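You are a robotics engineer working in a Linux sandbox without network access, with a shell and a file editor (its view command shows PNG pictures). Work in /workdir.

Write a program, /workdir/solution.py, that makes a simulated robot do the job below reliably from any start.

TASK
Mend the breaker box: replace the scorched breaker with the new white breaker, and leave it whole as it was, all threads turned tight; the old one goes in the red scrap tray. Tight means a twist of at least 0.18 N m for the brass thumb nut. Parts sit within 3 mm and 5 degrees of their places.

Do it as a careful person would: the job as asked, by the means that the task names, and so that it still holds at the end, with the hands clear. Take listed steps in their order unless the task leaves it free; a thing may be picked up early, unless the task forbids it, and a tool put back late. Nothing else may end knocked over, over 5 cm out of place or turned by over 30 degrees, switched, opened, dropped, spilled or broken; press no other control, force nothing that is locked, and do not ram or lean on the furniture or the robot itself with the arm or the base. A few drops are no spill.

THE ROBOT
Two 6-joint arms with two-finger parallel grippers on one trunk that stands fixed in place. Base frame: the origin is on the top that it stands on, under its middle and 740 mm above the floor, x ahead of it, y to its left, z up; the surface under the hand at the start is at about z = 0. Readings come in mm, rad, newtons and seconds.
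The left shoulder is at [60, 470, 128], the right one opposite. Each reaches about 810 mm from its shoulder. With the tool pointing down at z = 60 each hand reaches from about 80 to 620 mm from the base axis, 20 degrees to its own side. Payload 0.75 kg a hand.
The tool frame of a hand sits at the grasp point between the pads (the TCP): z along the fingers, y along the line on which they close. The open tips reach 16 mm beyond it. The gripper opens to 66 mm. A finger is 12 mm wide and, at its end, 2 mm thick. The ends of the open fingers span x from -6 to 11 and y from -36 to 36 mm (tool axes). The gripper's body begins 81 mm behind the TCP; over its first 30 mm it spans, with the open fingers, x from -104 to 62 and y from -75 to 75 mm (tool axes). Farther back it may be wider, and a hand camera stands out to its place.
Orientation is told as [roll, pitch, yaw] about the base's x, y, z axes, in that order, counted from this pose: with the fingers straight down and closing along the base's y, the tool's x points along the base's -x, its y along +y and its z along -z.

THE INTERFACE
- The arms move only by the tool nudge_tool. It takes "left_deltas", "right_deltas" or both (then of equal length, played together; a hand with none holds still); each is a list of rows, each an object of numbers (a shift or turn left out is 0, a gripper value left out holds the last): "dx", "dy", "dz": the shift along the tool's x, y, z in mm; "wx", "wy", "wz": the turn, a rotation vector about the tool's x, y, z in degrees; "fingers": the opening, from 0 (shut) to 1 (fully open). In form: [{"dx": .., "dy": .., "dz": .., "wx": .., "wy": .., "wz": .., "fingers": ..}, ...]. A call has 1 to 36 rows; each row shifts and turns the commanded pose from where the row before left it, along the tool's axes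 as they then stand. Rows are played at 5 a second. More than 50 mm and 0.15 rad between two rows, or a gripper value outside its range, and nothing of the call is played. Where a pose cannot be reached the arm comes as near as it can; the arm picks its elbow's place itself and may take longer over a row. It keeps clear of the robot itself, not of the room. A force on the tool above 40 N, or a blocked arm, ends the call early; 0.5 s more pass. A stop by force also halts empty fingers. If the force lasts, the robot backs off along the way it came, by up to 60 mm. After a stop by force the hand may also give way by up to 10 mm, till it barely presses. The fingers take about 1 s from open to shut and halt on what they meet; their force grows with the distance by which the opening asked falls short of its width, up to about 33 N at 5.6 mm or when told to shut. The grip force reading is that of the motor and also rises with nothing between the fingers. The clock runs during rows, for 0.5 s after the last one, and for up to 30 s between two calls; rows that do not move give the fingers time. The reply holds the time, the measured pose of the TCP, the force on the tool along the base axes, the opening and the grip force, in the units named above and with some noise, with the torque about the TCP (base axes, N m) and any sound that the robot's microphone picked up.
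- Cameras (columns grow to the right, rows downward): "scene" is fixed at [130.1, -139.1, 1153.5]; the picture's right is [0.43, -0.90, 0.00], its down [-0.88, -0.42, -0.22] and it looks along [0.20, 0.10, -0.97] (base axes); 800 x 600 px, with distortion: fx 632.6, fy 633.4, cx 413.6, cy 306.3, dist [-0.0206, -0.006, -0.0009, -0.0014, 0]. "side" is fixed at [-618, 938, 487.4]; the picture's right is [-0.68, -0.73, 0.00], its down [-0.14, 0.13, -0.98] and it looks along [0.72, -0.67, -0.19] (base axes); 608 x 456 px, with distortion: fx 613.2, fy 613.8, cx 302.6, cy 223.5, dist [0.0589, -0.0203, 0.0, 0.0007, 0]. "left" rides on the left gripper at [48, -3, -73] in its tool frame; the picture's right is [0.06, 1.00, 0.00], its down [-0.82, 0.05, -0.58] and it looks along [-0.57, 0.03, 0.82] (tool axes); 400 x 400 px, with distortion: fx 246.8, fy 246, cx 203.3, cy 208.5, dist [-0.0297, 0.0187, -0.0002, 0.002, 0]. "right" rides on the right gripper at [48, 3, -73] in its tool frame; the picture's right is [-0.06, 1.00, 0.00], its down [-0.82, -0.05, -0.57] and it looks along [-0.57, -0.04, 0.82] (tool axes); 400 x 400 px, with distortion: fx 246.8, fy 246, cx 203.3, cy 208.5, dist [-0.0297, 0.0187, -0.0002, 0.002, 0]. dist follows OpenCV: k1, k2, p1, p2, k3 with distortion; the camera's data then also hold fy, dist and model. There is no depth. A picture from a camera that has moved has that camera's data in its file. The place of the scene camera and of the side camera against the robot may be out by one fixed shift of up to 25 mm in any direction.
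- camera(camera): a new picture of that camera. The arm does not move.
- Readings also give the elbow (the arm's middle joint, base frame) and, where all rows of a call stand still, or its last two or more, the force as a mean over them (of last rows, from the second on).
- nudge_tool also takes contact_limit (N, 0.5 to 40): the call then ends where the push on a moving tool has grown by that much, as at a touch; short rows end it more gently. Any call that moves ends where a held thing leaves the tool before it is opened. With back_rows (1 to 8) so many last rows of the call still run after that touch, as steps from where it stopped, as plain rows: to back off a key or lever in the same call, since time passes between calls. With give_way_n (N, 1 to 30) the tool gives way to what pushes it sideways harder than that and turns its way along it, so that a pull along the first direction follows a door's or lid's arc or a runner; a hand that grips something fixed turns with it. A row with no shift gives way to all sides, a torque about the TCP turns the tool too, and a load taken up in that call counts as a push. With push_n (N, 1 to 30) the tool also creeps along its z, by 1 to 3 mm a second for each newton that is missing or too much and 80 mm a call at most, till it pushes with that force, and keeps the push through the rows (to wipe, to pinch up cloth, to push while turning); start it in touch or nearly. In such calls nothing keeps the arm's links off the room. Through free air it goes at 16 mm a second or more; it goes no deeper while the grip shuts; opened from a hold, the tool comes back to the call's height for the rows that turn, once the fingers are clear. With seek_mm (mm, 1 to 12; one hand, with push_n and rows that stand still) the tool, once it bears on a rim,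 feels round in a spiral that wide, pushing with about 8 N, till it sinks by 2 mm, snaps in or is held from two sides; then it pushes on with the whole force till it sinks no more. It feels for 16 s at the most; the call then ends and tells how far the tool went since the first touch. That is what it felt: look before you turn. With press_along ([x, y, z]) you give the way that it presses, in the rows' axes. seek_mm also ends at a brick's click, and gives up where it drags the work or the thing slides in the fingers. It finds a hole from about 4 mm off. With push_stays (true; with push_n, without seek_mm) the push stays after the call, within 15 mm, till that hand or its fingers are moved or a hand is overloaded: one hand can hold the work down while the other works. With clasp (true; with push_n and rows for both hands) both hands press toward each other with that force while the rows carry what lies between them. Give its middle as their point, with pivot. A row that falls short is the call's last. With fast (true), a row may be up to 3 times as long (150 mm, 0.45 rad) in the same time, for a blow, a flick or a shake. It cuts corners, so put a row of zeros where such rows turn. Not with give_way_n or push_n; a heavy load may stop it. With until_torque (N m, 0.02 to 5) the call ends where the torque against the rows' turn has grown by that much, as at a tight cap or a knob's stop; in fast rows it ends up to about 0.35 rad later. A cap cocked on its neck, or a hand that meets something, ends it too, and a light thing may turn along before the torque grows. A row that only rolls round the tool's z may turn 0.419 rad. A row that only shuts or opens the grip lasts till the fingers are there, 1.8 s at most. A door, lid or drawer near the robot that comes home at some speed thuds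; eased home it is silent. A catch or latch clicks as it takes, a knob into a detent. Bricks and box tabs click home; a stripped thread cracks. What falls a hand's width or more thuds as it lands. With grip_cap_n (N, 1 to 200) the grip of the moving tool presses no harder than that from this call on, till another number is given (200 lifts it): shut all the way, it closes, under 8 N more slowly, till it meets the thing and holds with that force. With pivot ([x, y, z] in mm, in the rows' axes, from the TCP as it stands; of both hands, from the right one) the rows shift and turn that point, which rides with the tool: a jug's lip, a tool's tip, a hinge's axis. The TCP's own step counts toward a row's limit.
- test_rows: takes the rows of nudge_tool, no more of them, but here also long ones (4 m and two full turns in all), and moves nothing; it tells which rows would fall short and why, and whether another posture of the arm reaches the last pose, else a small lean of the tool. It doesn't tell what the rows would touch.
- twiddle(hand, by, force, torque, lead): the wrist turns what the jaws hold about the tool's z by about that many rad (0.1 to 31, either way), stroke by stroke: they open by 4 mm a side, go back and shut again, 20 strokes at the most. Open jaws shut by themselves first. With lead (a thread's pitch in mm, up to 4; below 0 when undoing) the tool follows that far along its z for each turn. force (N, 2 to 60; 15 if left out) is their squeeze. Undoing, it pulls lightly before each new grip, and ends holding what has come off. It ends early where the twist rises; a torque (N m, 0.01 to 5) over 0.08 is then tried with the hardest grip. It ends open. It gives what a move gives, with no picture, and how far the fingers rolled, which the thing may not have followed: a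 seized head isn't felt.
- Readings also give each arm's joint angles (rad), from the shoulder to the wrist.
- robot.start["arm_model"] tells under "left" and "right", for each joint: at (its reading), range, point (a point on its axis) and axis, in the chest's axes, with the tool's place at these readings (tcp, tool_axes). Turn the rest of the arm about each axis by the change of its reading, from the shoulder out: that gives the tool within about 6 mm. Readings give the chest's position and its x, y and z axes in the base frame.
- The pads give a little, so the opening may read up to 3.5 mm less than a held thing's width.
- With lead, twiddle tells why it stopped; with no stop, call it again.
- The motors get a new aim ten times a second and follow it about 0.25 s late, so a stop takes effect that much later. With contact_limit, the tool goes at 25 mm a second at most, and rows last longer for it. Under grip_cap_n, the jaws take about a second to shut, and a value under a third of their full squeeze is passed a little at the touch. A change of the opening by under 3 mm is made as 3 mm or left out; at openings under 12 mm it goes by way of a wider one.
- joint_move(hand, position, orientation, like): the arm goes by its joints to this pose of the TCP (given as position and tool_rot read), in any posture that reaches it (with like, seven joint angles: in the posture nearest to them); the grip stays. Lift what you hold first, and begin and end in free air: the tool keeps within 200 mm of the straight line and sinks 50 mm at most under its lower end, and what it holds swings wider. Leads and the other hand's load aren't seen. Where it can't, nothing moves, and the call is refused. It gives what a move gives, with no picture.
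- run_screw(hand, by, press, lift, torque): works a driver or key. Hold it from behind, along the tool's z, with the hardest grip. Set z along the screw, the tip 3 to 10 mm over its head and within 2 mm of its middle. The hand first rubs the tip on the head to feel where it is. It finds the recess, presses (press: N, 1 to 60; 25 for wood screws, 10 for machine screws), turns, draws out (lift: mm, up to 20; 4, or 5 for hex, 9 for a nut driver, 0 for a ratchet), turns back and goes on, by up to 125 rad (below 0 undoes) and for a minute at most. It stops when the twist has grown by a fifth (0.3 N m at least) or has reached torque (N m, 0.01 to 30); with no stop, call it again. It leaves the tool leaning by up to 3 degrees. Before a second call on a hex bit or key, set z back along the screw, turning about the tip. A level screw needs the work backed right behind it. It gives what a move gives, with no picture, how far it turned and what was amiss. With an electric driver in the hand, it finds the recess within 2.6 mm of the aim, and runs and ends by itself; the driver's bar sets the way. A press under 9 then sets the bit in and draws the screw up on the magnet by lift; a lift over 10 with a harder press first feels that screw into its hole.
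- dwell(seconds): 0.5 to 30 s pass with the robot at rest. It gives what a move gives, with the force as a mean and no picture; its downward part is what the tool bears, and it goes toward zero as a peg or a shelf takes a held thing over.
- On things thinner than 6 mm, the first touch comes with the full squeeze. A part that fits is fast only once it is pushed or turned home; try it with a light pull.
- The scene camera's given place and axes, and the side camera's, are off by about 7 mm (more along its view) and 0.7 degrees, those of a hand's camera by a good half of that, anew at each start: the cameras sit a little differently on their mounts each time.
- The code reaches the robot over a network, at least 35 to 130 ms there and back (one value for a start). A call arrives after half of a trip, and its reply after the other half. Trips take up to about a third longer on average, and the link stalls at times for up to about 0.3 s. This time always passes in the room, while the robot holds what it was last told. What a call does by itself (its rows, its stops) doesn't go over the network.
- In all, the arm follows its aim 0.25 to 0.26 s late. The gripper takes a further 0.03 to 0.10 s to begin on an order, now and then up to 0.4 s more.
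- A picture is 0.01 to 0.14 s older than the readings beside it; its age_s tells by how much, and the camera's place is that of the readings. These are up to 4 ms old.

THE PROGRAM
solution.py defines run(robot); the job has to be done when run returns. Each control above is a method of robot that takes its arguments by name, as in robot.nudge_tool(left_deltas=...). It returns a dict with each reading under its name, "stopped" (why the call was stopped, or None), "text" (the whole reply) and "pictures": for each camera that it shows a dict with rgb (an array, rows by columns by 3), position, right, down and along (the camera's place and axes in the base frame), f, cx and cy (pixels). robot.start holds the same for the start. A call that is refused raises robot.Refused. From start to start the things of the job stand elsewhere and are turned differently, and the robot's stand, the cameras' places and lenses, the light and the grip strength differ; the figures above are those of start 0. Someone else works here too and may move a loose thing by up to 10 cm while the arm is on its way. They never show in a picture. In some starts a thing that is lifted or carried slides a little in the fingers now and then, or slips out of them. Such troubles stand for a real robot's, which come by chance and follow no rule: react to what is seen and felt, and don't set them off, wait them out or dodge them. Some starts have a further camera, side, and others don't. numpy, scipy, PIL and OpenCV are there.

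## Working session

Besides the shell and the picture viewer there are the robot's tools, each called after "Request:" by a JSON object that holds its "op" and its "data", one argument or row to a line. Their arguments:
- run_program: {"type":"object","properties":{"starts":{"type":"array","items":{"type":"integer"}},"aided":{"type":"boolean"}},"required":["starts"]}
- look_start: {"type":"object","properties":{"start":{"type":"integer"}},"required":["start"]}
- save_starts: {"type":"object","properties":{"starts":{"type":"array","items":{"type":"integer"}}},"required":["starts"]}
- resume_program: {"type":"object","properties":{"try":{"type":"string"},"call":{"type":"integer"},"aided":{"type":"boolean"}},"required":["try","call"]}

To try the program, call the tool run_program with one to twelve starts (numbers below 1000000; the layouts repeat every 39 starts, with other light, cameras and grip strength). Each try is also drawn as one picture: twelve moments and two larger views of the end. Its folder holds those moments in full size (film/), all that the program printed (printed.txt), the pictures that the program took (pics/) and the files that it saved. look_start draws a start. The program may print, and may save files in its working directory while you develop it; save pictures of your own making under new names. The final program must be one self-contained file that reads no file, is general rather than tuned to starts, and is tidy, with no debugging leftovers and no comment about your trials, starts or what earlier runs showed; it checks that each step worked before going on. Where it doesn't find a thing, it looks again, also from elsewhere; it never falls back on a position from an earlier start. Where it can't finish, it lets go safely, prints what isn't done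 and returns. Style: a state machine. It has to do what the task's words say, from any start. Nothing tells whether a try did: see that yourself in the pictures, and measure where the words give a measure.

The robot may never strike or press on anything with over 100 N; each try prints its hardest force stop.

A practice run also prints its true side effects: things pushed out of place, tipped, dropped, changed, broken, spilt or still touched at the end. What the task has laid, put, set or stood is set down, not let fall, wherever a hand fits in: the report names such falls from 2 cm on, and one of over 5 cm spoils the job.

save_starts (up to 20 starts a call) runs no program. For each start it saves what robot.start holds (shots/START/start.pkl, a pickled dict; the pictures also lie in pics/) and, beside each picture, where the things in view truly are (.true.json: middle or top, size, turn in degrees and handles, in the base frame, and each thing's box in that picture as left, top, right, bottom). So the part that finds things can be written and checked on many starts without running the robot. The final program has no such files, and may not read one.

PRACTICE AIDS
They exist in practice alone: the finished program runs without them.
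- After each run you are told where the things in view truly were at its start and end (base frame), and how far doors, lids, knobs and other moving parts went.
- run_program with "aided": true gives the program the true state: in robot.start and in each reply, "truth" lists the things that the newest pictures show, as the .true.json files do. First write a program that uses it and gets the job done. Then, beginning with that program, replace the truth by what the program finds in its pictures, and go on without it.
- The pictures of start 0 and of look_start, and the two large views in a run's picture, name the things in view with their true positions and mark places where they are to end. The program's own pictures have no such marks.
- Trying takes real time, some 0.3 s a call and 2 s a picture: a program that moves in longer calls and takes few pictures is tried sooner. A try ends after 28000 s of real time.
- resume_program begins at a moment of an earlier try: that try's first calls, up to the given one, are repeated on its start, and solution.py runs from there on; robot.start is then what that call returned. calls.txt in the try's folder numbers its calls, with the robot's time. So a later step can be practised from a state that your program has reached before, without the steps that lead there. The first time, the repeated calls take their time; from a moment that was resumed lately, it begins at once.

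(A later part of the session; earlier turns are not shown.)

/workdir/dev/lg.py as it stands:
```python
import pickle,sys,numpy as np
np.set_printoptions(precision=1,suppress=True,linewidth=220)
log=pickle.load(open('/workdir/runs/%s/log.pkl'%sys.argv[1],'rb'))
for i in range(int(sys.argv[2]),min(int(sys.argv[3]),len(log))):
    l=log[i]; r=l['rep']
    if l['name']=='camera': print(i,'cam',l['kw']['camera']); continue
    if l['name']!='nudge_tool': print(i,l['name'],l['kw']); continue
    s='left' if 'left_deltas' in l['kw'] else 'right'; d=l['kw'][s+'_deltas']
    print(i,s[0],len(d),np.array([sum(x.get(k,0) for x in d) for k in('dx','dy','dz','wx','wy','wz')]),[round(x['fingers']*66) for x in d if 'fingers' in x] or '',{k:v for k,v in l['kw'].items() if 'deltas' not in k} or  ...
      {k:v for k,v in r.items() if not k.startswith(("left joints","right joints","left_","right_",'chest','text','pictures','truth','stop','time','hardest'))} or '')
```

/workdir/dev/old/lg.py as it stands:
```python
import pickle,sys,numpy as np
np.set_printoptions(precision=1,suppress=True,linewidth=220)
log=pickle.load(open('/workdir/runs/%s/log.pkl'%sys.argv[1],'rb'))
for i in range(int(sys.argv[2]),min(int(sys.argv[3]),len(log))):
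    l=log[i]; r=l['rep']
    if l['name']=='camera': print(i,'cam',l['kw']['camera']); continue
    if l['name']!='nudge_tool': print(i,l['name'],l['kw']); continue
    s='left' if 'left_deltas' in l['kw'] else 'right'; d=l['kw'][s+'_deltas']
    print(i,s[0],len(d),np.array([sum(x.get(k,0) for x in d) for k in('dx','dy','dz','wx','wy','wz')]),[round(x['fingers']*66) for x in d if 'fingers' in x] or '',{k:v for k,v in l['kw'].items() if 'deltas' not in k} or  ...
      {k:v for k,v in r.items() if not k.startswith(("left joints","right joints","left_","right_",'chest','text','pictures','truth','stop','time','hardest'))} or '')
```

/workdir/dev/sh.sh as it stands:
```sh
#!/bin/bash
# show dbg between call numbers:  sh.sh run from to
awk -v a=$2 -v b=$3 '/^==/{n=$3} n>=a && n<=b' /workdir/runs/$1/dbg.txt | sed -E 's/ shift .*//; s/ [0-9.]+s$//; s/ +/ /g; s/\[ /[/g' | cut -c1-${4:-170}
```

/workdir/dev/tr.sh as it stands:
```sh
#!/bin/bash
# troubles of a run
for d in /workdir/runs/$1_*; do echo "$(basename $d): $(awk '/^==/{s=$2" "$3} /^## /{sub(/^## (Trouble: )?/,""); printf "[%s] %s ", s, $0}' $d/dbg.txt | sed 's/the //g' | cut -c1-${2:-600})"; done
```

Request:
{"op": "run_program", "data": {
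  "starts": [80,89,90,94,96,97,99,100,101,102,105,106],
  "aided": true
}}

```text
start 80: the program ran to its end; ended at 1286 s after 889 calls; force stops 0; side effects: none; picture: runs/026_start80/film.png
truly, at the start (base frame, mm): grey breaker cover middle [318.0, -45.0, 67.0], turned -90.0 degrees; grey main switch middle [318.0, -9.0, 57.0], turned -90.0 degrees; new white breaker middle [360.0, -208.0, 49.0], turned -169.0 degrees; cream lighting breaker middle [318.0, -81.0, 57.0], turned -90.0 degrees; orange busbar middle [349.0, -45.0, 70.0], turned -90.0 degrees; brass thumb nut middle [318.0, 36.0, 81.0], turned -90.0 degrees; brass thumb nut middle [318.0, -126.0, 81.0], turned -90.0 degrees; scorched breaker middle [318.0, -45.0, 57.0], turned -90.0 degrees; red scrap tray inside top [428.0, -365.0, 16.0], turned -90.0 degrees; wooden breaker case middle [318.0, -45.0, 51.0], turned -90.0 degrees; teal kit board middle [358.0, -45.0, 19.0], turned -90.0 degrees; red scrap tray middle [428.0, -365.0, 30.0], turned -90.0 degrees; breaker box leaflet middle [636.0, -320.0, 133.0], turned -90.0 degrees; fuse board leaflet middle [636.0, 120.0, 133.0], turned -90.0 degrees
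truly, at the end (base frame, mm): grey breaker cover middle [317.0, -44.0, 67.0], turned -90.0 degrees; grey main switch middle [317.0, -9.0, 57.0], turned -90.0 degrees; new white breaker middle [317.0, -45.0, 57.0], turned -90.0 degrees; cream lighting breaker middle [317.0, -81.0, 57.0], turned -90.0 degrees; orange busbar middle [348.0, -45.0, 70.0], turned -90.0 degrees; brass thumb nut middle [317.0, 36.0, 81.0], turned -36.0 degrees; brass thumb nut middle [317.0, -126.0, 81.0], turned -24.0 degrees; scorched breaker middle [429.0, -367.0, 53.0], turned -90.0 degrees; red scrap tray inside top [428.0, -365.0, 16.0], turned -90.0 degrees; green t-shirt middle [276.0, 507.0, 29.0], its own corners (two of the hem, then the upper outer ends) [[191.0, 506.0, 6.0], [274.0, 474.0, 18.0], [254.0, 607.0, 5.0], [261.0, 433.0, 5.0]], the middle of its top edge [343.0, 594.0, 7.0], 19% lying open; blue wash tub middle [404.0, 510.0, 25.0], turned -90.0 degrees; red scrap tray middle [428.0, -365.0, 30.0], turned -90.0 degrees; grey t-shirt middle [496.0, 507.0, 29.0], its own corners (two of the hem, then the upper outer ends) [[411.0, 506.0, 6.0], [494.0, 474.0, 18.0], [474.0, 607.0, 5.0], [481.0, 433.0, 5.0]], the middle of its top edge [563.0, 594.0, 7.0], 19% lying open; breaker box leaflet middle [636.0, -320.0, 133.0], turned -90.0 degrees; stock carton middle [100.0, -770.0, 440.0], turned -180.0 degrees
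The breaker box is mended. [troubles 0]

start 89: the program ran to its end; ended at 1301 s after 930 calls; force stops 0; side effects: none; picture: runs/026_start89/film.png
truly, at the start (base frame, mm): grey breaker cover middle [318.0, -45.0, 67.0], turned -90.0 degrees; grey main switch middle [318.0, -9.0, 57.0], turned -90.0 degrees; new white breaker middle [371.0, -235.0, 49.0], turned 12.0 degrees; cream lighting breaker middle [318.0, -81.0, 57.0], turned -90.0 degrees; orange busbar middle [349.0, -45.0, 70.0], turned -90.0 degrees; brass thumb nut middle [318.0, 36.0, 81.0], turned -90.0 degrees; brass thumb nut middle [318.0, -126.0, 81.0], turned -90.0 degrees; scorched breaker middle [318.0, -45.0, 57.0], turned -90.0 degrees; red scrap tray inside top [428.0, -365.0, 16.0], turned -90.0 degrees; grey t-shirt middle [497.0, 507.0, 29.0], its own corners (two of the hem, then the upper outer ends) [[411.0, 506.0, 6.0], [495.0, 474.0, 18.0], [474.0, 606.0, 5.0], [481.0, 433.0, 5.0]], the middle of its top edge [563.0, 594.0, 7.0], 19% lying open; blue wash tub middle [404.0, 510.0, 25.0], turned -90.0 degrees; green t-shirt middle [277.0, 507.0, 29.0], its own corners (two of the hem, then the upper outer ends) [[191.0, 506.0, 6.0], [275.0, 474.0, 18.0], [254.0, 606.0, 5.0], [261.0, 433.0, 5.0]], the middle of its top edge [343.0, 594.0, 7.0], 19% lying open; red scrap tray middle [428.0, -365.0, 30.0], turned -90.0 degrees; breaker box leaflet middle [636.0, -320.0, 133.0], turned -90.0 degrees; wooden breaker case middle [318.0, -45.0, 51.0], turned -90.0 degrees; teal kit board middle [358.0, -45.0, 19.0], turned -90.0 degrees
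truly, at the end (base frame, mm): grey breaker cover middle [317.0, -46.0, 67.0], turned -90.0 degrees; grey main switch middle [317.0, -9.0, 57.0], turned -90.0 degrees; new white breaker middle [317.0, -45.0, 57.0], turned -90.0 degrees; cream lighting breaker middle [317.0, -81.0, 57.0], turned -90.0 degrees; orange busbar middle [348.0, -45.0, 70.0], turned -90.0 degrees; brass thumb nut middle [317.0, 36.0, 81.0], turned -27.0 degrees; brass thumb nut middle [317.0, -126.0, 81.0], turned 172.0 degrees; scorched breaker middle [425.0, -366.0, 53.0], turned -91.0 degrees; green t-shirt middle [277.0, 507.0, 29.0], its own corners (two of the hem, then the upper outer ends) [[191.0, 506.0, 6.0], [275.0, 474.0, 18.0], [254.0, 606.0, 5.0], [261.0, 433.0, 5.0]], the middle of its top edge [343.0, 594.0, 7.0], 19% lying open; red scrap tray middle [428.0, -365.0, 30.0], turned -90.0 degrees; blue wash tub middle [404.0, 510.0, 25.0], turned -90.0 degrees; grey t-shirt middle [497.0, 507.0, 29.0], its own corners (two of the hem, then the upper outer ends) [[411.0, 506.0, 6.0], [495.0, 474.0, 18.0], [474.0, 606.0, 5.0], [481.0, 433.0, 5.0]], the middle of its top edge [563.0, 594.0, 7.0], 19% lying open; breaker box leaflet middle [636.0, -320.0, 133.0], turned -90.0 degrees; stock carton middle [100.0, -770.0, 440.0], turned -180.0 degrees; 6 A stock carton lid middle [100.0, -763.0, 472.0], turned to -0.0 degrees (shut 0.0, open 170.0)
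truly, parts that move: 6 A stock carton lid turns from 0 (shut) to 170 (open) degrees: -0 at the start, -0 to -0 on the way, -0 at the end
The breaker box is mended. [troubles 1]

start 90: the program ran to its end; ended at 1263 s after 862 calls; force stops 0; side effects: none; picture: runs/026_start90/film.png
truly, at the start (base frame, mm): grey breaker cover middle [318.0, -45.0, 67.0], turned -90.0 degrees; grey main switch middle [318.0, -9.0, 57.0], turned -90.0 degrees; new white breaker middle [464.0, -173.0, 49.0], turned -26.0 degrees; cream lighting breaker middle [318.0, -81.0, 57.0], turned -90.0 degrees; orange busbar middle [349.0, -45.0, 70.0], turned -90.0 degrees; brass thumb nut middle [318.0, 36.0, 81.0], turned -90.0 degrees; brass thumb nut middle [318.0, -126.0, 81.0], turned -90.0 degrees; scorched breaker middle [318.0, -45.0, 57.0], turned -90.0 degrees; grey t-shirt middle [497.0, 507.0, 29.0], its own corners (two of the hem, then the upper outer ends) [[411.0, 506.0, 6.0], [495.0, 474.0, 18.0], [474.0, 606.0, 5.0], [481.0, 433.0, 5.0]], the middle of its top edge [563.0, 594.0, 7.0], 19% lying open; blue wash tub middle [404.0, 510.0, 25.0], turned -90.0 degrees; green t-shirt middle [277.0, 507.0, 29.0], its own corners (two of the hem, then the upper outer ends) [[191.0, 506.0, 6.0], [275.0, 474.0, 18.0], [254.0, 606.0, 5.0], [261.0, 433.0, 5.0]], the middle of its top edge [343.0, 594.0, 7.0], 19% lying open; wooden breaker case middle [318.0, -45.0, 51.0], turned -90.0 degrees; teal kit board middle [358.0, -45.0, 19.0], turned -90.0 degrees; red scrap tray middle [428.0, -365.0, 30.0], turned -90.0 degrees; breaker box leaflet middle [636.0, -320.0, 133.0], turned -90.0 degrees
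truly, at the end (base frame, mm): grey breaker cover middle [318.0, -44.0, 67.0], turned -90.0 degrees; grey main switch middle [317.0, -9.0, 57.0], turned -90.0 degrees; new white breaker middle [317.0, -45.0, 57.0], turned -90.0 degrees; cream lighting breaker middle [317.0, -81.0, 57.0], turned -90.0 degrees; orange busbar middle [349.0, -45.0, 70.0], turned -90.0 degrees; brass thumb nut middle [317.0, 36.0, 81.0], turned -99.0 degrees; brass thumb nut middle [317.0, -126.0, 81.0], turned -7.0 degrees; scorched breaker middle [426.0, -367.0, 53.0], turned -90.0 degrees; green t-shirt middle [277.0, 507.0, 29.0], its own corners (two of the hem, then the upper outer ends) [[191.0, 506.0, 6.0], [275.0, 474.0, 18.0], [254.0, 606.0, 5.0], [261.0, 433.0, 5.0]], the middle of its top edge [343.0, 594.0, 7.0], 19% lying open; red scrap tray middle [428.0, -365.0, 30.0], turned -90.0 degrees; blue wash tub middle [404.0, 510.0, 25.0], turned -90.0 degrees; grey t-shirt middle [497.0, 507.0, 29.0], its own corners (two of the hem, then the upper outer ends) [[411.0, 506.0, 6.0], [495.0, 474.0, 18.0], [474.0, 606.0, 5.0], [481.0, 433.0, 5.0]], the middle of its top edge [563.0, 594.0, 7.0], 19% lying open; breaker box leaflet middle [636.0, -320.0, 133.0], turned -90.0 degrees
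The breaker box is mended. [troubles 1]

start 94: the program ran to its end; ended at 1177 s after 845 calls; force stops 0; side effects: none; picture: runs/026_start94/film.png
truly, at the start (base frame, mm): grey breaker cover middle [318.0, -45.0, 67.0], turned -90.0 degrees; grey main switch middle [318.0, -9.0, 57.0], turned -90.0 degrees; new white breaker middle [450.0, -129.0, 49.0], turned 129.0 degrees; cream lighting breaker middle [318.0, -81.0, 57.0], turned -90.0 degrees; orange busbar middle [349.0, -45.0, 70.0], turned -90.0 degrees; brass thumb nut middle [318.0, 36.0, 81.0], turned -90.0 degrees; brass thumb nut middle [318.0, -126.0, 81.0], turned -90.0 degrees; scorched breaker middle [318.0, -45.0, 57.0], turned -90.0 degrees; red scrap tray inside top [428.0, -365.0, 16.0], turned -90.0 degrees; wooden breaker case middle [318.0, -45.0, 51.0], turned -90.0 degrees; teal kit board middle [358.0, -45.0, 19.0], turned -90.0 degrees; red scrap tray middle [428.0, -365.0, 30.0], turned -90.0 degrees; breaker box leaflet middle [636.0, -320.0, 133.0], turned -90.0 degrees; fuse board leaflet middle [636.0, 120.0, 133.0], turned -90.0 degrees
truly, at the end (base frame, mm): grey breaker cover middle [318.0, -44.0, 67.0], turned -90.0 degrees; grey main switch middle [317.0, -8.0, 57.0], turned -89.0 degrees; new white breaker middle [317.0, -44.0, 57.0], turned -89.0 degrees; cream lighting breaker middle [318.0, -80.0, 57.0], turned -89.0 degrees; orange busbar middle [349.0, -44.0, 70.0], turned -90.0 degrees; brass thumb nut middle [317.0, 37.0, 81.0], turned -138.0 degrees; brass thumb nut middle [318.0, -125.0, 81.0], turned -39.0 degrees; scorched breaker middle [429.0, -366.0, 53.0], turned -91.0 degrees; red scrap tray inside top [428.0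, -365.0, 16.0], turned -90.0 degrees; red scrap tray middle [428.0, -365.0, 30.0], turned -90.0 degrees; breaker box leaflet middle [636.0, -320.0, 133.0], turned -90.0 degrees
The breaker box is mended. [troubles 1]

start 96: the program ran to its end; ended at 1081 s after 796 calls; force stops 0; side effects: none; picture: runs/026_start96/film.png
truly, at the start (base frame, mm): grey breaker cover middle [318.0, -45.0, 67.0], turned -90.0 degrees; grey main switch middle [318.0, -9.0, 57.0], turned -90.0 degrees; new white breaker middle [446.0, -188.0, 49.0], turned 108.0 degrees; cream lighting breaker middle [318.0, -81.0, 57.0], turned -90.0 degrees; orange busbar middle [349.0, -45.0, 70.0], turned -90.0 degrees; brass thumb nut middle [318.0, 36.0, 81.0], turned -90.0 degrees; brass thumb nut middle [318.0, -126.0, 81.0], turned -90.0 degrees; scorched breaker middle [318.0, -45.0, 57.0], turned -90.0 degrees; red scrap tray inside top [428.0, -365.0, 16.0], turned -90.0 degrees; wooden breaker case middle [318.0, -45.0, 51.0], turned -90.0 degrees; red scrap tray middle [428.0, -365.0, 30.0], turned -90.0 degrees; teal kit board middle [358.0, -45.0, 19.0], turned -90.0 degrees; breaker box leaflet middle [636.0, -320.0, 133.0], turned -90.0 degrees; fuse board leaflet middle [636.0, 120.0, 133.0], turned -90.0 degrees
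truly, at the end (base frame, mm): grey breaker cover middle [318.0, -44.0, 67.0], turned -90.0 degrees; grey main switch middle [317.0, -9.0, 57.0], turned -90.0 degrees; new white breaker middle [317.0, -45.0, 57.0], turned -90.0 degrees; cream lighting breaker middle [317.0, -81.0, 57.0], turned -90.0 degrees; orange busbar middle [348.0, -44.0, 70.0], turned -89.0 degrees; brass thumb nut middle [317.0, 36.0, 81.0], turned -60.0 degrees; brass thumb nut middle [318.0, -126.0, 81.0], turned 5.0 degrees; scorched breaker middle [429.0, -365.0, 53.0], turned -90.0 degrees; red scrap tray inside top [428.0, -365.0, 16.0], turned -90.0 degrees; red scrap tray middle [428.0, -365.0, 30.0], turned -90.0 degrees; blue wash tub middle [404.0, 510.0, 25.0], turned -90.0 degrees; breaker box leaflet middle [636.0, -320.0, 133.0], turned -90.0 degrees; stock carton middle [100.0, -770.0, 440.0], turned -180.0 degrees
The breaker box is mended. [troubles 0]

start 97: the program ran to its end; ended at 1334 s after 873 calls; force stops 0; side effects: none; picture: runs/026_start97/film.png
truly, at the start (base frame, mm): grey breaker cover middle [318.0, -45.0, 67.0], turned -90.0 degrees; grey main switch middle [318.0, -9.0, 57.0], turned -90.0 degrees; new white breaker middle [294.0, -241.0, 49.0], turned 152.0 degrees; cream lighting breaker middle [318.0, -81.0, 57.0], turned -90.0 degrees; orange busbar middle [349.0, -45.0, 70.0], turned -90.0 degrees; brass thumb nut middle [318.0, 36.0, 81.0], turned -90.0 degrees; brass thumb nut middle [318.0, -126.0, 81.0], turned -90.0 degrees; scorched breaker middle [318.0, -45.0, 57.0], turned -90.0 degrees; red scrap tray inside top [428.0, -365.0, 16.0], turned -90.0 degrees; wooden breaker case middle [318.0, -45.0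, 51.0], turned -90.0 degrees; teal kit board middle [358.0, -45.0, 19.0], turned -90.0 degrees; fuse board leaflet middle [636.0, 120.0, 133.0], turned -90.0 degrees; red scrap tray middle [428.0, -365.0, 30.0], turned -90.0 degrees; breaker box leaflet middle [636.0, -320.0, 133.0], turned -90.0 degrees
truly, at the end (base frame, mm): grey breaker cover middle [317.0, -45.0, 67.0], turned -89.0 degrees; grey main switch middle [317.0, -8.0, 57.0], turned -89.0 degrees; new white breaker middle [318.0, -44.0, 57.0], turned -89.0 degrees; cream lighting breaker middle [318.0, -80.0, 57.0], turned -89.0 degrees; orange busbar middle [349.0, -44.0, 70.0], turned -89.0 degrees; brass thumb nut middle [317.0, 37.0, 81.0], turned -96.0 degrees; brass thumb nut middle [318.0, -125.0, 81.0], turned -34.0 degrees; scorched breaker middle [427.0, -368.0, 53.0], turned -90.0 degrees; red scrap tray inside top [428.0, -365.0, 16.0], turned -90.0 degrees; blue wash tub middle [404.0, 510.0, 25.0], turned -90.0 degrees; red scrap tray middle [428.0, -365.0, 30.0], turned -90.0 degrees; breaker box leaflet middle [636.0, -320.0, 133.0], turned -90.0 degrees
The breaker box is mended. [troubles 2]

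start 99: the program ran to its end; ended at 1145 s after 843 calls; force stops 0; side effects: none; picture: runs/026_start99/film.png
truly, at the start (base frame, mm): grey breaker cover middle [318.0, -45.0, 67.0], turned -90.0 degrees; grey main switch middle [318.0, -9.0, 57.0], turned -90.0 degrees; new white breaker middle [467.0, -87.0, 49.0], turned 113.0 degrees; cream lighting breaker middle [318.0, -81.0, 57.0], turned -90.0 degrees; orange busbar middle [349.0, -45.0, 70.0], turned -90.0 degrees; brass thumb nut middle [318.0, 36.0, 81.0], turned -90.0 degrees; brass thumb nut middle [318.0, -126.0, 81.0], turned -90.0 degrees; scorched breaker middle [318.0, -45.0, 57.0], turned -90.0 degrees; red scrap tray inside top [428.0, -365.0, 16.0], turned -90.0 degrees; wooden breaker case middle [318.0, -45.0, 51.0], turned -90.0 degrees; teal kit board middle [358.0, -45.0, 19.0], turned -90.0 degrees; red scrap tray middle [428.0, -365.0, 30.0], turned -90.0 degrees; fuse board leaflet middle [636.0, 120.0, 133.0], turned -90.0 degrees; breaker box leaflet middle [636.0, -320.0, 133.0], turned -90.0 degrees
truly, at the end (base frame, mm): grey breaker cover middle [317.0, -43.0, 67.0], turned -90.0 degrees; grey main switch middle [317.0, -8.0, 57.0], turned -90.0 degrees; new white breaker middle [317.0, -44.0, 57.0], turned -90.0 degrees; cream lighting breaker middle [317.0, -80.0, 57.0], turned -90.0 degrees; orange busbar middle [348.0, -44.0, 70.0], turned -90.0 degrees; brass thumb nut middle [317.0, 37.0, 81.0], turned -56.0 degrees; brass thumb nut middle [317.0, -125.0, 81.0], turned -51.0 degrees; scorched breaker middle [427.0, -364.0, 53.0], turned -91.0 degrees; green t-shirt middle [276.0, 507.0, 29.0], its own corners (two of the hem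, then the upper outer ends) [[191.0, 506.0, 6.0], [274.0, 474.0, 18.0], [254.0, 607.0, 5.0], [261.0, 433.0, 5.0]], the middle of its top edge [343.0, 594.0, 7.0], 19% lying open; blue wash tub middle [404.0, 510.0, 25.0], turned -90.0 degrees; red scrap tray middle [428.0, -365.0, 30.0], turned -90.0 degrees; grey t-shirt middle [496.0, 507.0, 29.0], its own corners (two of the hem, then the upper outer ends) [[411.0, 506.0, 6.0], [494.0, 474.0, 18.0], [474.0, 607.0, 5.0], [481.0, 433.0, 5.0]], the middle of its top edge [563.0, 594.0, 7.0], 19% lying open; breaker box leaflet middle [636.0, -320.0, 133.0], turned -90.0 degrees; stock carton middle [100.0, -770.0, 440.0], turned -180.0 degrees; 6 A stock carton lid middle [100.0, -763.0, 472.0], turned to -0.0 degrees (shut 0.0, open 170.0)
truly, parts that move: 6 A stock carton lid turns from 0 (shut) to 170 (open) degrees: -0 at the start, -0 to -0 on the way, -0 at the end
The breaker box is mended. [troubles 0]

start 100: the program ran to its end; ended at 1233 s after 852 calls; force stops 0; side effects: none; picture: runs/026_start100/film.png
truly, at the start (base frame, mm): grey breaker cover middle [318.0, -45.0, 67.0], turned -90.0 degrees; grey main switch middle [318.0, -9.0, 57.0], turned -90.0 degrees; new white breaker middle [302.0, -210.0, 49.0], turned -51.0 degrees; cream lighting breaker middle [318.0, -81.0, 57.0], turned -90.0 degrees; orange busbar middle [349.0, -45.0, 70.0], turned -90.0 degrees; brass thumb nut middle [318.0, 36.0, 81.0], turned -90.0 degrees; brass thumb nut middle [318.0, -126.0, 81.0], turned -90.0 degrees; scorched breaker middle [318.0, -45.0, 57.0], turned -90.0 degrees; red scrap tray inside top [428.0, -365.0, 16.0], turned -90.0 degrees; wooden breaker case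 middle [318.0, -45.0, 51.0], turned -90.0 degrees; teal kit board middle [358.0, -45.0, 19.0], turned -90.0 degrees; red scrap tray middle [428.0, -365.0, 30.0], turned -90.0 degrees; fuse board leaflet middle [636.0, 120.0, 133.0], turned -90.0 degrees; breaker box leaflet middle [636.0, -320.0, 133.0], turned -90.0 degrees
truly, at the end (base frame, mm): grey breaker cover middle [318.0, -43.0, 67.0], turned -89.0 degrees; grey main switch middle [317.0, -8.0, 57.0], turned -89.0 degrees; new white breaker middle [317.0, -44.0, 57.0], turned -89.0 degrees; cream lighting breaker middle [318.0, -80.0, 57.0], turned -89.0 degrees; orange busbar middle [349.0, -44.0, 70.0], turned -89.0 degrees; brass thumb nut middle [316.0, 37.0, 81.0], turned -117.0 degrees; brass thumb nut middle [319.0, -125.0, 81.0], turned -67.0 degrees; scorched breaker middle [428.0, -366.0, 53.0], turned -91.0 degrees; red scrap tray inside top [428.0, -365.0, 16.0], turned -90.0 degrees; green t-shirt middle [276.0, 507.0, 29.0], its own corners (two of the hem, then the upper outer ends) [[191.0, 506.0, 6.0], [274.0, 474.0, 18.0], [254.0, 607.0, 5.0], [261.0, 433.0, 5.0]], the middle of its top edge [343.0, 594.0, 7.0], 19% lying open; blue wash tub middle [404.0, 510.0, 25.0], turned -90.0 degrees; red scrap tray middle [428.0, -365.0, 30.0], turned -90.0 degrees; grey t-shirt middle [496.0, 507.0, 29.0], its own corners (two of the hem, then the upper outer ends) [[411.0, 506.0, 6.0], [494.0, 474.0, 18.0], [474.0, 607.0, 5.0], [481.0, 433.0, 5.0]], the middle of its top edge [563.0, 594.0, 7.0], 19% lying open; breaker box leaflet middle [636.0, -320.0, 133.0], turned -90.0 degrees; stock carton middle [100.0, -770.0, 440.0], turned -180.0 degrees
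The breaker box is mended. [troubles 2]

start 101: the program ran to its end; ended at 1122 s after 817 calls; force stops 0; side effects: none; picture: runs/026_start101/film.png
truly, at the start (base frame, mm): grey breaker cover middle [318.0, -45.0, 67.0], turned -90.0 degrees; grey main switch middle [318.0, -9.0, 57.0], turned -90.0 degrees; new white breaker middle [293.0, -206.0, 49.0], turned -32.0 degrees; cream lighting breaker middle [318.0, -81.0, 57.0], turned -90.0 degrees; orange busbar middle [349.0, -45.0, 70.0], turned -90.0 degrees; brass thumb nut middle [318.0, 36.0, 81.0], turned -90.0 degrees; brass thumb nut middle [318.0, -126.0, 81.0], turned -90.0 degrees; scorched breaker middle [318.0, -45.0, 57.0], turned -90.0 degrees; red scrap tray inside top [428.0, -365.0, 16.0], turned -90.0 degrees; wooden breaker case middle [318.0, -45.0, 51.0], turned -90.0 degrees; teal kit board middle [358.0, -45.0, 19.0], turned -90.0 degrees; red scrap tray middle [428.0, -365.0, 30.0], turned -90.0 degrees; fuse board leaflet middle [636.0, 120.0, 133.0], turned -90.0 degrees; breaker box leaflet middle [636.0, -320.0, 133.0], turned -90.0 degrees
truly, at the end (base frame, mm): grey breaker cover middle [318.0, -43.0, 67.0], turned -90.0 degrees; grey main switch middle [317.0, -8.0, 57.0], turned -90.0 degrees; new white breaker middle [317.0, -44.0, 57.0], turned -90.0 degrees; cream lighting breaker middle [317.0, -80.0, 57.0], turned -90.0 degrees; orange busbar middle [348.0, -44.0, 70.0], turned -90.0 degrees; brass thumb nut middle [317.0, 37.0, 81.0], turned -37.0 degrees; brass thumb nut middle [317.0, -125.0, 81.0], turned -6.0 degrees; scorched breaker middle [427.0, -366.0, 53.0], turned -89.0 degrees; red scrap tray inside top [428.0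, -365.0, 16.0], turned -90.0 degrees; green t-shirt middle [276.0, 507.0, 29.0], its own corners (two of the hem, then the upper outer ends) [[191.0, 506.0, 6.0], [274.0, 474.0, 18.0], [254.0, 607.0, 5.0], [261.0, 433.0, 5.0]], the middle of its top edge [343.0, 594.0, 7.0], 19% lying open; blue wash tub middle [404.0, 510.0, 25.0], turned -90.0 degrees; red scrap tray middle [428.0, -365.0, 30.0], turned -90.0 degrees; grey t-shirt middle [496.0, 507.0, 29.0], its own corners (two of the hem, then the upper outer ends) [[411.0, 506.0, 6.0], [494.0, 474.0, 18.0], [474.0, 607.0, 5.0], [481.0, 433.0, 5.0]], the middle of its top edge [563.0, 594.0, 7.0], 19% lying open; breaker box leaflet middle [636.0, -320.0, 133.0], turned -90.0 degrees
The breaker box is mended. [troubles 0]

start 102: the program ran to its end; ended at 1331 s after 935 calls; force stops 0; side effects: none; picture: runs/026_start102/film.png
truly, at the start (base frame, mm): grey breaker cover middle [318.0, -45.0, 67.0], turned -90.0 degrees; grey main switch middle [318.0, -9.0, 57.0], turned -90.0 degrees; new white breaker middle [472.0, -223.0, 49.0], turned 13.0 degrees; cream lighting breaker middle [318.0, -81.0, 57.0], turned -90.0 degrees; orange busbar middle [349.0, -45.0, 70.0], turned -90.0 degrees; brass thumb nut middle [318.0, 36.0, 81.0], turned -90.0 degrees; brass thumb nut middle [318.0, -126.0, 81.0], turned -90.0 degrees; scorched breaker middle [318.0, -45.0, 57.0], turned -90.0 degrees; red scrap tray inside top [428.0, -365.0, 16.0], turned -90.0 degrees; wooden breaker case middle [318.0, -45.0, 51.0], turned -90.0 degrees; teal kit board middle [358.0, -45.0, 19.0], turned -90.0 degrees; red scrap tray middle [428.0, -365.0, 30.0], turned -90.0 degrees; fuse board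 leaflet middle [636.0, 120.0, 133.0], turned -90.0 degrees; breaker box leaflet middle [636.0, -320.0, 133.0], turned -90.0 degrees
truly, at the end (base frame, mm): grey breaker cover middle [318.0, -43.0, 67.0], turned -90.0 degrees; grey main switch middle [317.0, -8.0, 57.0], turned -90.0 degrees; new white breaker middle [317.0, -44.0, 57.0], turned -90.0 degrees; cream lighting breaker middle [317.0, -80.0, 57.0], turned -89.0 degrees; orange busbar middle [349.0, -44.0, 70.0], turned -89.0 degrees; brass thumb nut middle [317.0, 37.0, 81.0], turned -63.0 degrees; brass thumb nut middle [318.0, -125.0, 81.0], turned -58.0 degrees; scorched breaker middle [424.0, -367.0, 53.0], turned -89.0 degrees; red scrap tray middle [428.0, -365.0, 30.0], turned -90.0 degrees; breaker box leaflet middle [636.0, -320.0, 133.0], turned -90.0 degrees; stock carton middle [100.0, -770.0, 440.0], turned -180.0 degrees; 6 A stock carton lid middle [100.0, -763.0, 472.0], turned to -0.0 degrees (shut 0.0, open 170.0)
truly, parts that move: 6 A stock carton lid turns from 0 (shut) to 170 (open) degrees: -0 at the start, -0 to -0 on the way, -0 at the end
The breaker box is mended. [troubles 1]

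start 105: the program ran to its end; ended at 1167 s after 842 calls; force stops 0; side effects: none; picture: runs/026_start105/film.png
truly, at the start (base frame, mm): grey breaker cover middle [318.0, -45.0, 67.0], turned -90.0 degrees; grey main switch middle [318.0, -9.0, 57.0], turned -90.0 degrees; new white breaker middle [267.0, -205.0, 49.0], turned 115.0 degrees; cream lighting breaker middle [318.0, -81.0, 57.0], turned -90.0 degrees; orange busbar middle [349.0, -45.0, 70.0], turned -90.0 degrees; brass thumb nut middle [318.0, 36.0, 81.0], turned -90.0 degrees; brass thumb nut middle [318.0, -126.0, 81.0], turned -90.0 degrees; scorched breaker middle [318.0, -45.0, 57.0], turned -90.0 degrees; red scrap tray inside top [422.0, -263.0, 16.0], turned -166.0 degrees; wooden breaker case middle [318.0, -45.0, 51.0], turned -90.0 degrees; teal kit board middle [358.0, -45.0, 19.0], turned -90.0 degrees; fuse board leaflet middle [636.0, 120.0, 133.0], turned -90.0 degrees; red scrap tray middle [422.0, -263.0, 30.0], turned -166.0 degrees; breaker box leaflet middle [636.0, -320.0, 133.0], turned -90.0 degrees
truly, at the end (base frame, mm): grey breaker cover middle [318.0, -43.0, 67.0], turned -90.0 degrees; grey main switch middle [317.0, -8.0, 57.0], turned -90.0 degrees; new white breaker middle [317.0, -44.0, 57.0], turned -90.0 degrees; cream lighting breaker middle [317.0, -80.0, 57.0], turned -90.0 degrees; orange busbar middle [348.0, -44.0, 70.0], turned -90.0 degrees; brass thumb nut middle [317.0, 37.0, 81.0], turned -123.0 degrees; brass thumb nut middle [317.0, -125.0, 81.0], turned -30.0 degrees; scorched breaker middle [422.0, -262.0, 53.0], turned -90.0 degrees; red scrap tray inside top [422.0, -263.0, 16.0], turned -166.0 degrees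; green t-shirt middle [276.0, 507.0, 29.0], its own corners (two of the hem, then the upper outer ends) [[191.0, 506.0, 6.0], [274.0, 474.0, 18.0], [254.0, 607.0, 5.0], [261.0, 433.0, 5.0]], the middle of its top edge [343.0, 594.0, 7.0], 19% lying open; blue wash tub middle [404.0, 510.0, 25.0], turned -90.0 degrees; grey t-shirt middle [496.0, 507.0, 29.0], its own corners (two of the hem, then the upper outer ends) [[411.0, 506.0, 6.0], [494.0, 474.0, 18.0], [474.0, 607.0, 5.0], [481.0, 433.0, 5.0]], the middle of its top edge [563.0, 594.0, 7.0], 19% lying open; red scrap tray middle [422.0, -263.0, 30.0], turned -166.0 degrees; breaker box leaflet middle [636.0, -320.0, 133.0], turned -90.0 degrees; stock carton middle [100.0, -770.0, 440.0], turned -180.0 degrees
The breaker box is mended. [troubles 0]

start 106: the program ran to its end; ended at 1210 s after 793 calls; force stops 0; side effects: none; picture: runs/026_start106/film.png
truly, at the start (base frame, mm): grey breaker cover middle [318.0, -45.0, 67.0], turned -90.0 degrees; grey main switch middle [318.0, -9.0, 57.0], turned -90.0 degrees; new white breaker middle [277.0, -220.0, 49.0], turned 159.0 degrees; cream lighting breaker middle [318.0, -81.0, 57.0], turned -90.0 degrees; orange busbar middle [349.0, -45.0, 70.0], turned -90.0 degrees; brass thumb nut middle [318.0, 36.0, 81.0], turned -90.0 degrees; brass thumb nut middle [318.0, -126.0, 81.0], turned -90.0 degrees; scorched breaker middle [318.0, -45.0, 57.0], turned -90.0 degrees; red scrap tray inside top [428.0, -365.0, 16.0], turned -90.0 degrees; wooden breaker case middle [318.0, -45.0, 51.0], turned -90.0 degrees; teal kit board middle [358.0, -45.0, 19.0], turned -90.0 degrees; red scrap tray middle [428.0, -365.0, 30.0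], turned -90.0 degrees; breaker box leaflet middle [636.0, -320.0, 133.0], turned -90.0 degrees; fuse board leaflet middle [636.0, 120.0, 133.0], turned -90.0 degrees
truly, at the end (base frame, mm): grey breaker cover middle [317.0, -45.0, 67.0], turned -91.0 degrees; grey main switch middle [318.0, -10.0, 57.0], turned -90.0 degrees; new white breaker middle [317.0, -46.0, 57.0], turned -90.0 degrees; cream lighting breaker middle [317.0, -82.0, 57.0], turned -90.0 degrees; orange busbar middle [349.0, -46.0, 70.0], turned -90.0 degrees; brass thumb nut middle [318.0, 35.0, 81.0], turned -48.0 degrees; brass thumb nut middle [317.0, -127.0, 81.0], turned -41.0 degrees; scorched breaker middle [425.0, -367.0, 53.0], turned -91.0 degrees; red scrap tray inside top [428.0, -365.0, 16.0], turned -90.0 degrees; red scrap tray middle [428.0, -365.0, 30.0], turned -90.0 degrees; stock carton middle [100.0, -770.0, 440.0], turned -180.0 degrees; breaker box leaflet middle [636.0, -320.0, 133.0], turned -90.0 degrees
The breaker box is mended. [troubles 1]
```

```bash
cd /workdir; dev/tr.sh 026 300; cat tmp/b2.py | head -30; grep -h "true" runs/026_*/dbg.txt >/dev/null; for d in runs/026_*; do awk '/^== park:orange|^== park:busbar/{f=1} f&&/true/{print; exit}' $d/dbg.txt; done
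```

```text
026_start100: [take:cover 415] cover is not where it was. [insert:left 666] left hand was stopped: stopped in row 5 (left hand): held thing left tool; commanded pose is now measured one. [report: 852] The breaker box is mended. 
026_start101: [report: 817] The breaker box is mended. 
026_start102: [unscrew:right 157] right hand does not get to its goal. [report: 935] The breaker box is mended. 
026_start105: [report: 842] The breaker box is mended. 
026_start106: [take:right 460] right thumb nut is not where it was. [report: 793] The breaker box is mended. 
026_start80: [report: 889] The breaker box is mended. 
026_start89: [insert:right 490] right hand was stopped: stopped in row 5 (right hand): held thing left tool; commanded pose is now measured one. [report: 930] The breaker box is mended. 
026_start90: [take:cover 455] cover is not where it was. [report: 862] The breaker box is mended. 
026_start94: [find_box: 21] left hand was stopped: left hand out of reach, approached as far as arm can. [report: 845] The breaker box is mended. 
026_start96: [report: 796] The breaker box is mended. 
026_start97: [insert:right 429] right hand was stopped: stopped in row 5 (right hand): held thing left tool; commanded pose is now measured one. [insert:right 481] right hand was stopped: stopped in row 5 (right hand): held thing left tool; commanded pose is now measured one. [report: 873] The breaker box is men
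026_start99: [report: 843] The breaker box is mended. 
exec(open('/workdir/dev/dv.py').read())
import re
rows=[]
for d in sorted(glob.glob('/workdir/runs/02[345]_*')):
    run=os.path.basename(d); log,marks=logof(run)
    for a,b in zip(marks,marks[1:]):
        if a[0]!='park:busbar': continue
        ps=[i for i in range(a[1]+1,b[1]+1) if 'push_n' in log[i]['kw']]
        if len(ps)<2: continue
        i=ps[-1]; P=lambda k:np.array(log[k]['rep']['right_position']) if 'right_position' in log[k]['rep'] else None
        if 'right_deltas' not in log[i]['kw']: continue
        tr=lambda k:[(x['centre'][0],x['centre'][2],x['tilt']) for x in log[k]['rep']['truth'] if 'busbar' in x['name']]
        F=lambda k:np.array(log[k]['rep']['right_contact_force'])
        rows.append((tr(b[1])[0][2] if tr(b[1]) else -1,'%s push dx %.1f F %s relax dx %.1f open d %s  %s'%(run[2:].replace('start',''),(P(i)-P(i-1))[0],F(i)[[0,2]],(P(i+1)-P(i))[0],(P(i+2)-P(i+1))[[0,2]],' '.join('%d/%d'%(t[0][0],t[0][2]) if t else '-' for t in map(tr,(i-1,i,i+1,i+2,i+3,b[1]))))))
    _logs.clear()
for t,s in sorted(rows)[::1]: print(t,s)
   true [([187.0, -4.0, 14.0], -90.0, 6)]
   true [([187.0, -4.0, 14.0], -90.0, 8)]
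   true [([187.0, -7.0, 14.0], -90.0, 8)]
   true [([187.0, -5.0, 14.0], -90.0, 8)]
   true [([187.0, -2.0, 14.0], -90.0, 5)]
   true [([187.0, -4.0, 13.0], -90.0, 21)]
   true [([187.0, -3.0, 14.0], -90.0, 5)]
   true [([187.0, -6.0, 14.0], -90.0, 6)]
   true [([186.0, -3.0, 14.0], -90.0, 5)]
   true [([187.0, -2.0, 14.0], -90.0, 16)]
   true [([186.0, -2.0, 14.0], -90.0, 4)]
   true [([187.0, -5.0, 14.0], -90.0, 5)]
```

```bash
cd /workdir; dev/sh.sh 026_start102 157 230 | head -60; dev/sh.sh 026_start94 20 30 | head; python3 dev/lg.py 026_start94 20 27 | cut -c1-260
```

```text
== unscrew:right 157 t 291.1
 162 box 0.77 278 [-3.8 2.6 2.2 1. 0.7 0.2]
 164 box 0.76 374 [0.2 -0. -0.3 0.1 0.2 0.1]
 164 left thumb nut 0.59 73 [-0. -0.2 0.2 0. -0. -0. ]
 ! 167 {'heard': 'pop, pop, pop'}
 ! 168 {'heard': 'snap'}
## Trouble: the right hand does not get to its goal.
 true [([318.0, 112.0, 20.0], 26.0, 0), ([317.0, -137.0, 83.0], -103.0, 9)]
== recover:right 174 t 314.3
 true [([318.0, 112.0, 20.0], 26.0, 0), ([319.0, -127.0, 81.0], -105.0, 0)]
== unscrew:right 177 t 318.4
 180 box 0.73 344 [1.6 -1.1 0.4 -0.2 -0.1 0.2]
 182 box 0.68 343 [0.1 -0.2 -0.4 0.1 0.1 0.2]
 182 left thumb nut 0.59 69 [-0.3 -0.2 -0.1 0. -0. -0. ]
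 stroke (-324.0, 200.0) wrist -161 h 1.0 tq 0.03 w 23.8
 stroke (-324.0, 22) wrist -162 h 1.9 tq 0.01 w 24.1
 stroke (-324.0, 22) wrist -161 h 2.8 tq -0.01 w 24.1
 stroke (-324.0, 22) wrist -162 h 3.7 tq -0.04 w 24.1
 stroke (-324.0, 22) wrist -161 h 4.6 tq -0.04 w 24.1
 stroke (-324.0, 22) wrist -163 h 5.5 tq -0.06 w 24.1
 stroke (-324.0, 22) wrist -162 h 6.0 tq -0.02 w 24.1
 216 box 0.70 348 [0.1 0.3 0.3 -0. -0.1 -0. ]
 216 left thumb nut 0.63 78 [-0.4 -0.3 0.2 0. -0. 0. ]
 true [([318.0, 112.0, 20.0], 26.0, 0), ([319.0, -127.0, 87.0], -3.0, 0)]
== take:right 216 t 407.8
 grip right lean 0 True open 34.0 tilt 0 yaw 90
 220 box 0.78 279 [-0.2 0.1 0.1 0. -0. -0.2]
 222 box 0.70 352 [-0. -0.4 -0.5 0. 0.1 0.1]
 224 box 0.70 310 [0.2 0.1 0.1 0.1 -0.1 0.2]
== lift:right 225 t 416.3
 228 left thumb nut 0.82 61 [0. 0. -0.5 -0. -0. -0. ]
 228 left thumb nut 0.82 61 [-0. -0. -0.4 -0.1 0. -0. ]
 228 box 0.80 309 [-0.1 -0.3 0.1 -0.2 0.1 -0.4]
 true [([318.0, 112.0, 20.0], 26.0, 0), ([319.0, -127.0, 120.0], -3.0, 0)]
== park:right 228 t 419.3
 spot [320. -210. 12.1] tilt 0 hand 0
 231 left thumb nut 0.95 70 [0. 0. 0. 0. -0. -0.]
 231 box 0.87 298 [-0.3 0.6 -0.3 0.2 -0.2 0.3]
 233 left thumb nut 0.95 70 [-0. 0. -0.2 0. 0. 0. ]
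 233 box 0.78 90 [-0.3 0.2 1.3 0.3 -0.3 0.3]
 push 2 {'rows': 10} d [-0.3 0.2 -7.9] F [1.2 0.3 6.3] at [1.7 -82.5 -61.2 -0.2 0. -1. ]
 240 box 0.72 74 [-0.3 -0.2 1.1 0. -0.3 0.2]
 240 left thumb nut 0.78 93 [-0.8 -0.7 0.7 -0.1 -0.2 0.8]
 true [([318.0, 112.0, 20.0], 26.0, 0), ([320.0, -210.0, 20.0], -4.0, 0)]
== find_box: 21 t 21.9
 ! 24 {'left hand out of reach, approached as far as the arm can': 'row 19 (row 19: joint 5 at its end (1 is at the shoulder); short by 9.0 mm and 0.017 rad)'}
## Trouble: the left hand was stopped: left hand out of reach, approached as far as the arm can.
== recover: 24 t 27.5
== find_box: 26 t 29.8
 32 detect breaker box 0.73 325 (array([322.9, -46.7, 52.4]), 4, 0) 
 35 detect breaker box 0.22 89 (array([319.2, -3.7, 51.4]), 4, 0) 
 39 detect breaker box 0.75 301 (array([335.6, -59.5, 47.7]), 0, 5) 
 42 detect breaker box 0.65 229 (array([333.4, -58.7, 49.1]), 0, 7) 
20 r 1 [0. 0. 0. 0. 0. 0.]   -> [312.7, -439.5, 288.8] [-0.1  0.7 -0.5] F [-3.3, -1.5, -3.2] tz -0.03 w 65.6 21.9  
21 cam right
22 cam scene
23 cam scene
24 l 19 [-230.6 -393.1   37.7   -0.6    1.5   60.8]   -> [313.5, 32.0, 258.9] [ -0.1   0.4 -59.9] F [-3.1, 5.4, -0.6] tz 0.06 w 65.6 27.5  {'left hand out of reach, approached as far as the arm can': 'row 19 (row 19: joint 5 at its end (1 is at the shoulder); 
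25 l 4 [ 0. -0.  0.  0.  0. -0.]   -> [313.6, 31.9, 258.9] [ -0.1   0.3 -59.9] F [-2.4, 4.5, -0.3] tz 0.05 w 65.6 28.8  
26 l 2 [0. 0. 0. 0. 0. 0.] [66]  -> [313.6, 31.9, 258.9] [ -0.1   0.3 -59.9] F [-3.7, 4.3, -0.2] tz 0.07 w 65.6 29.8  
```

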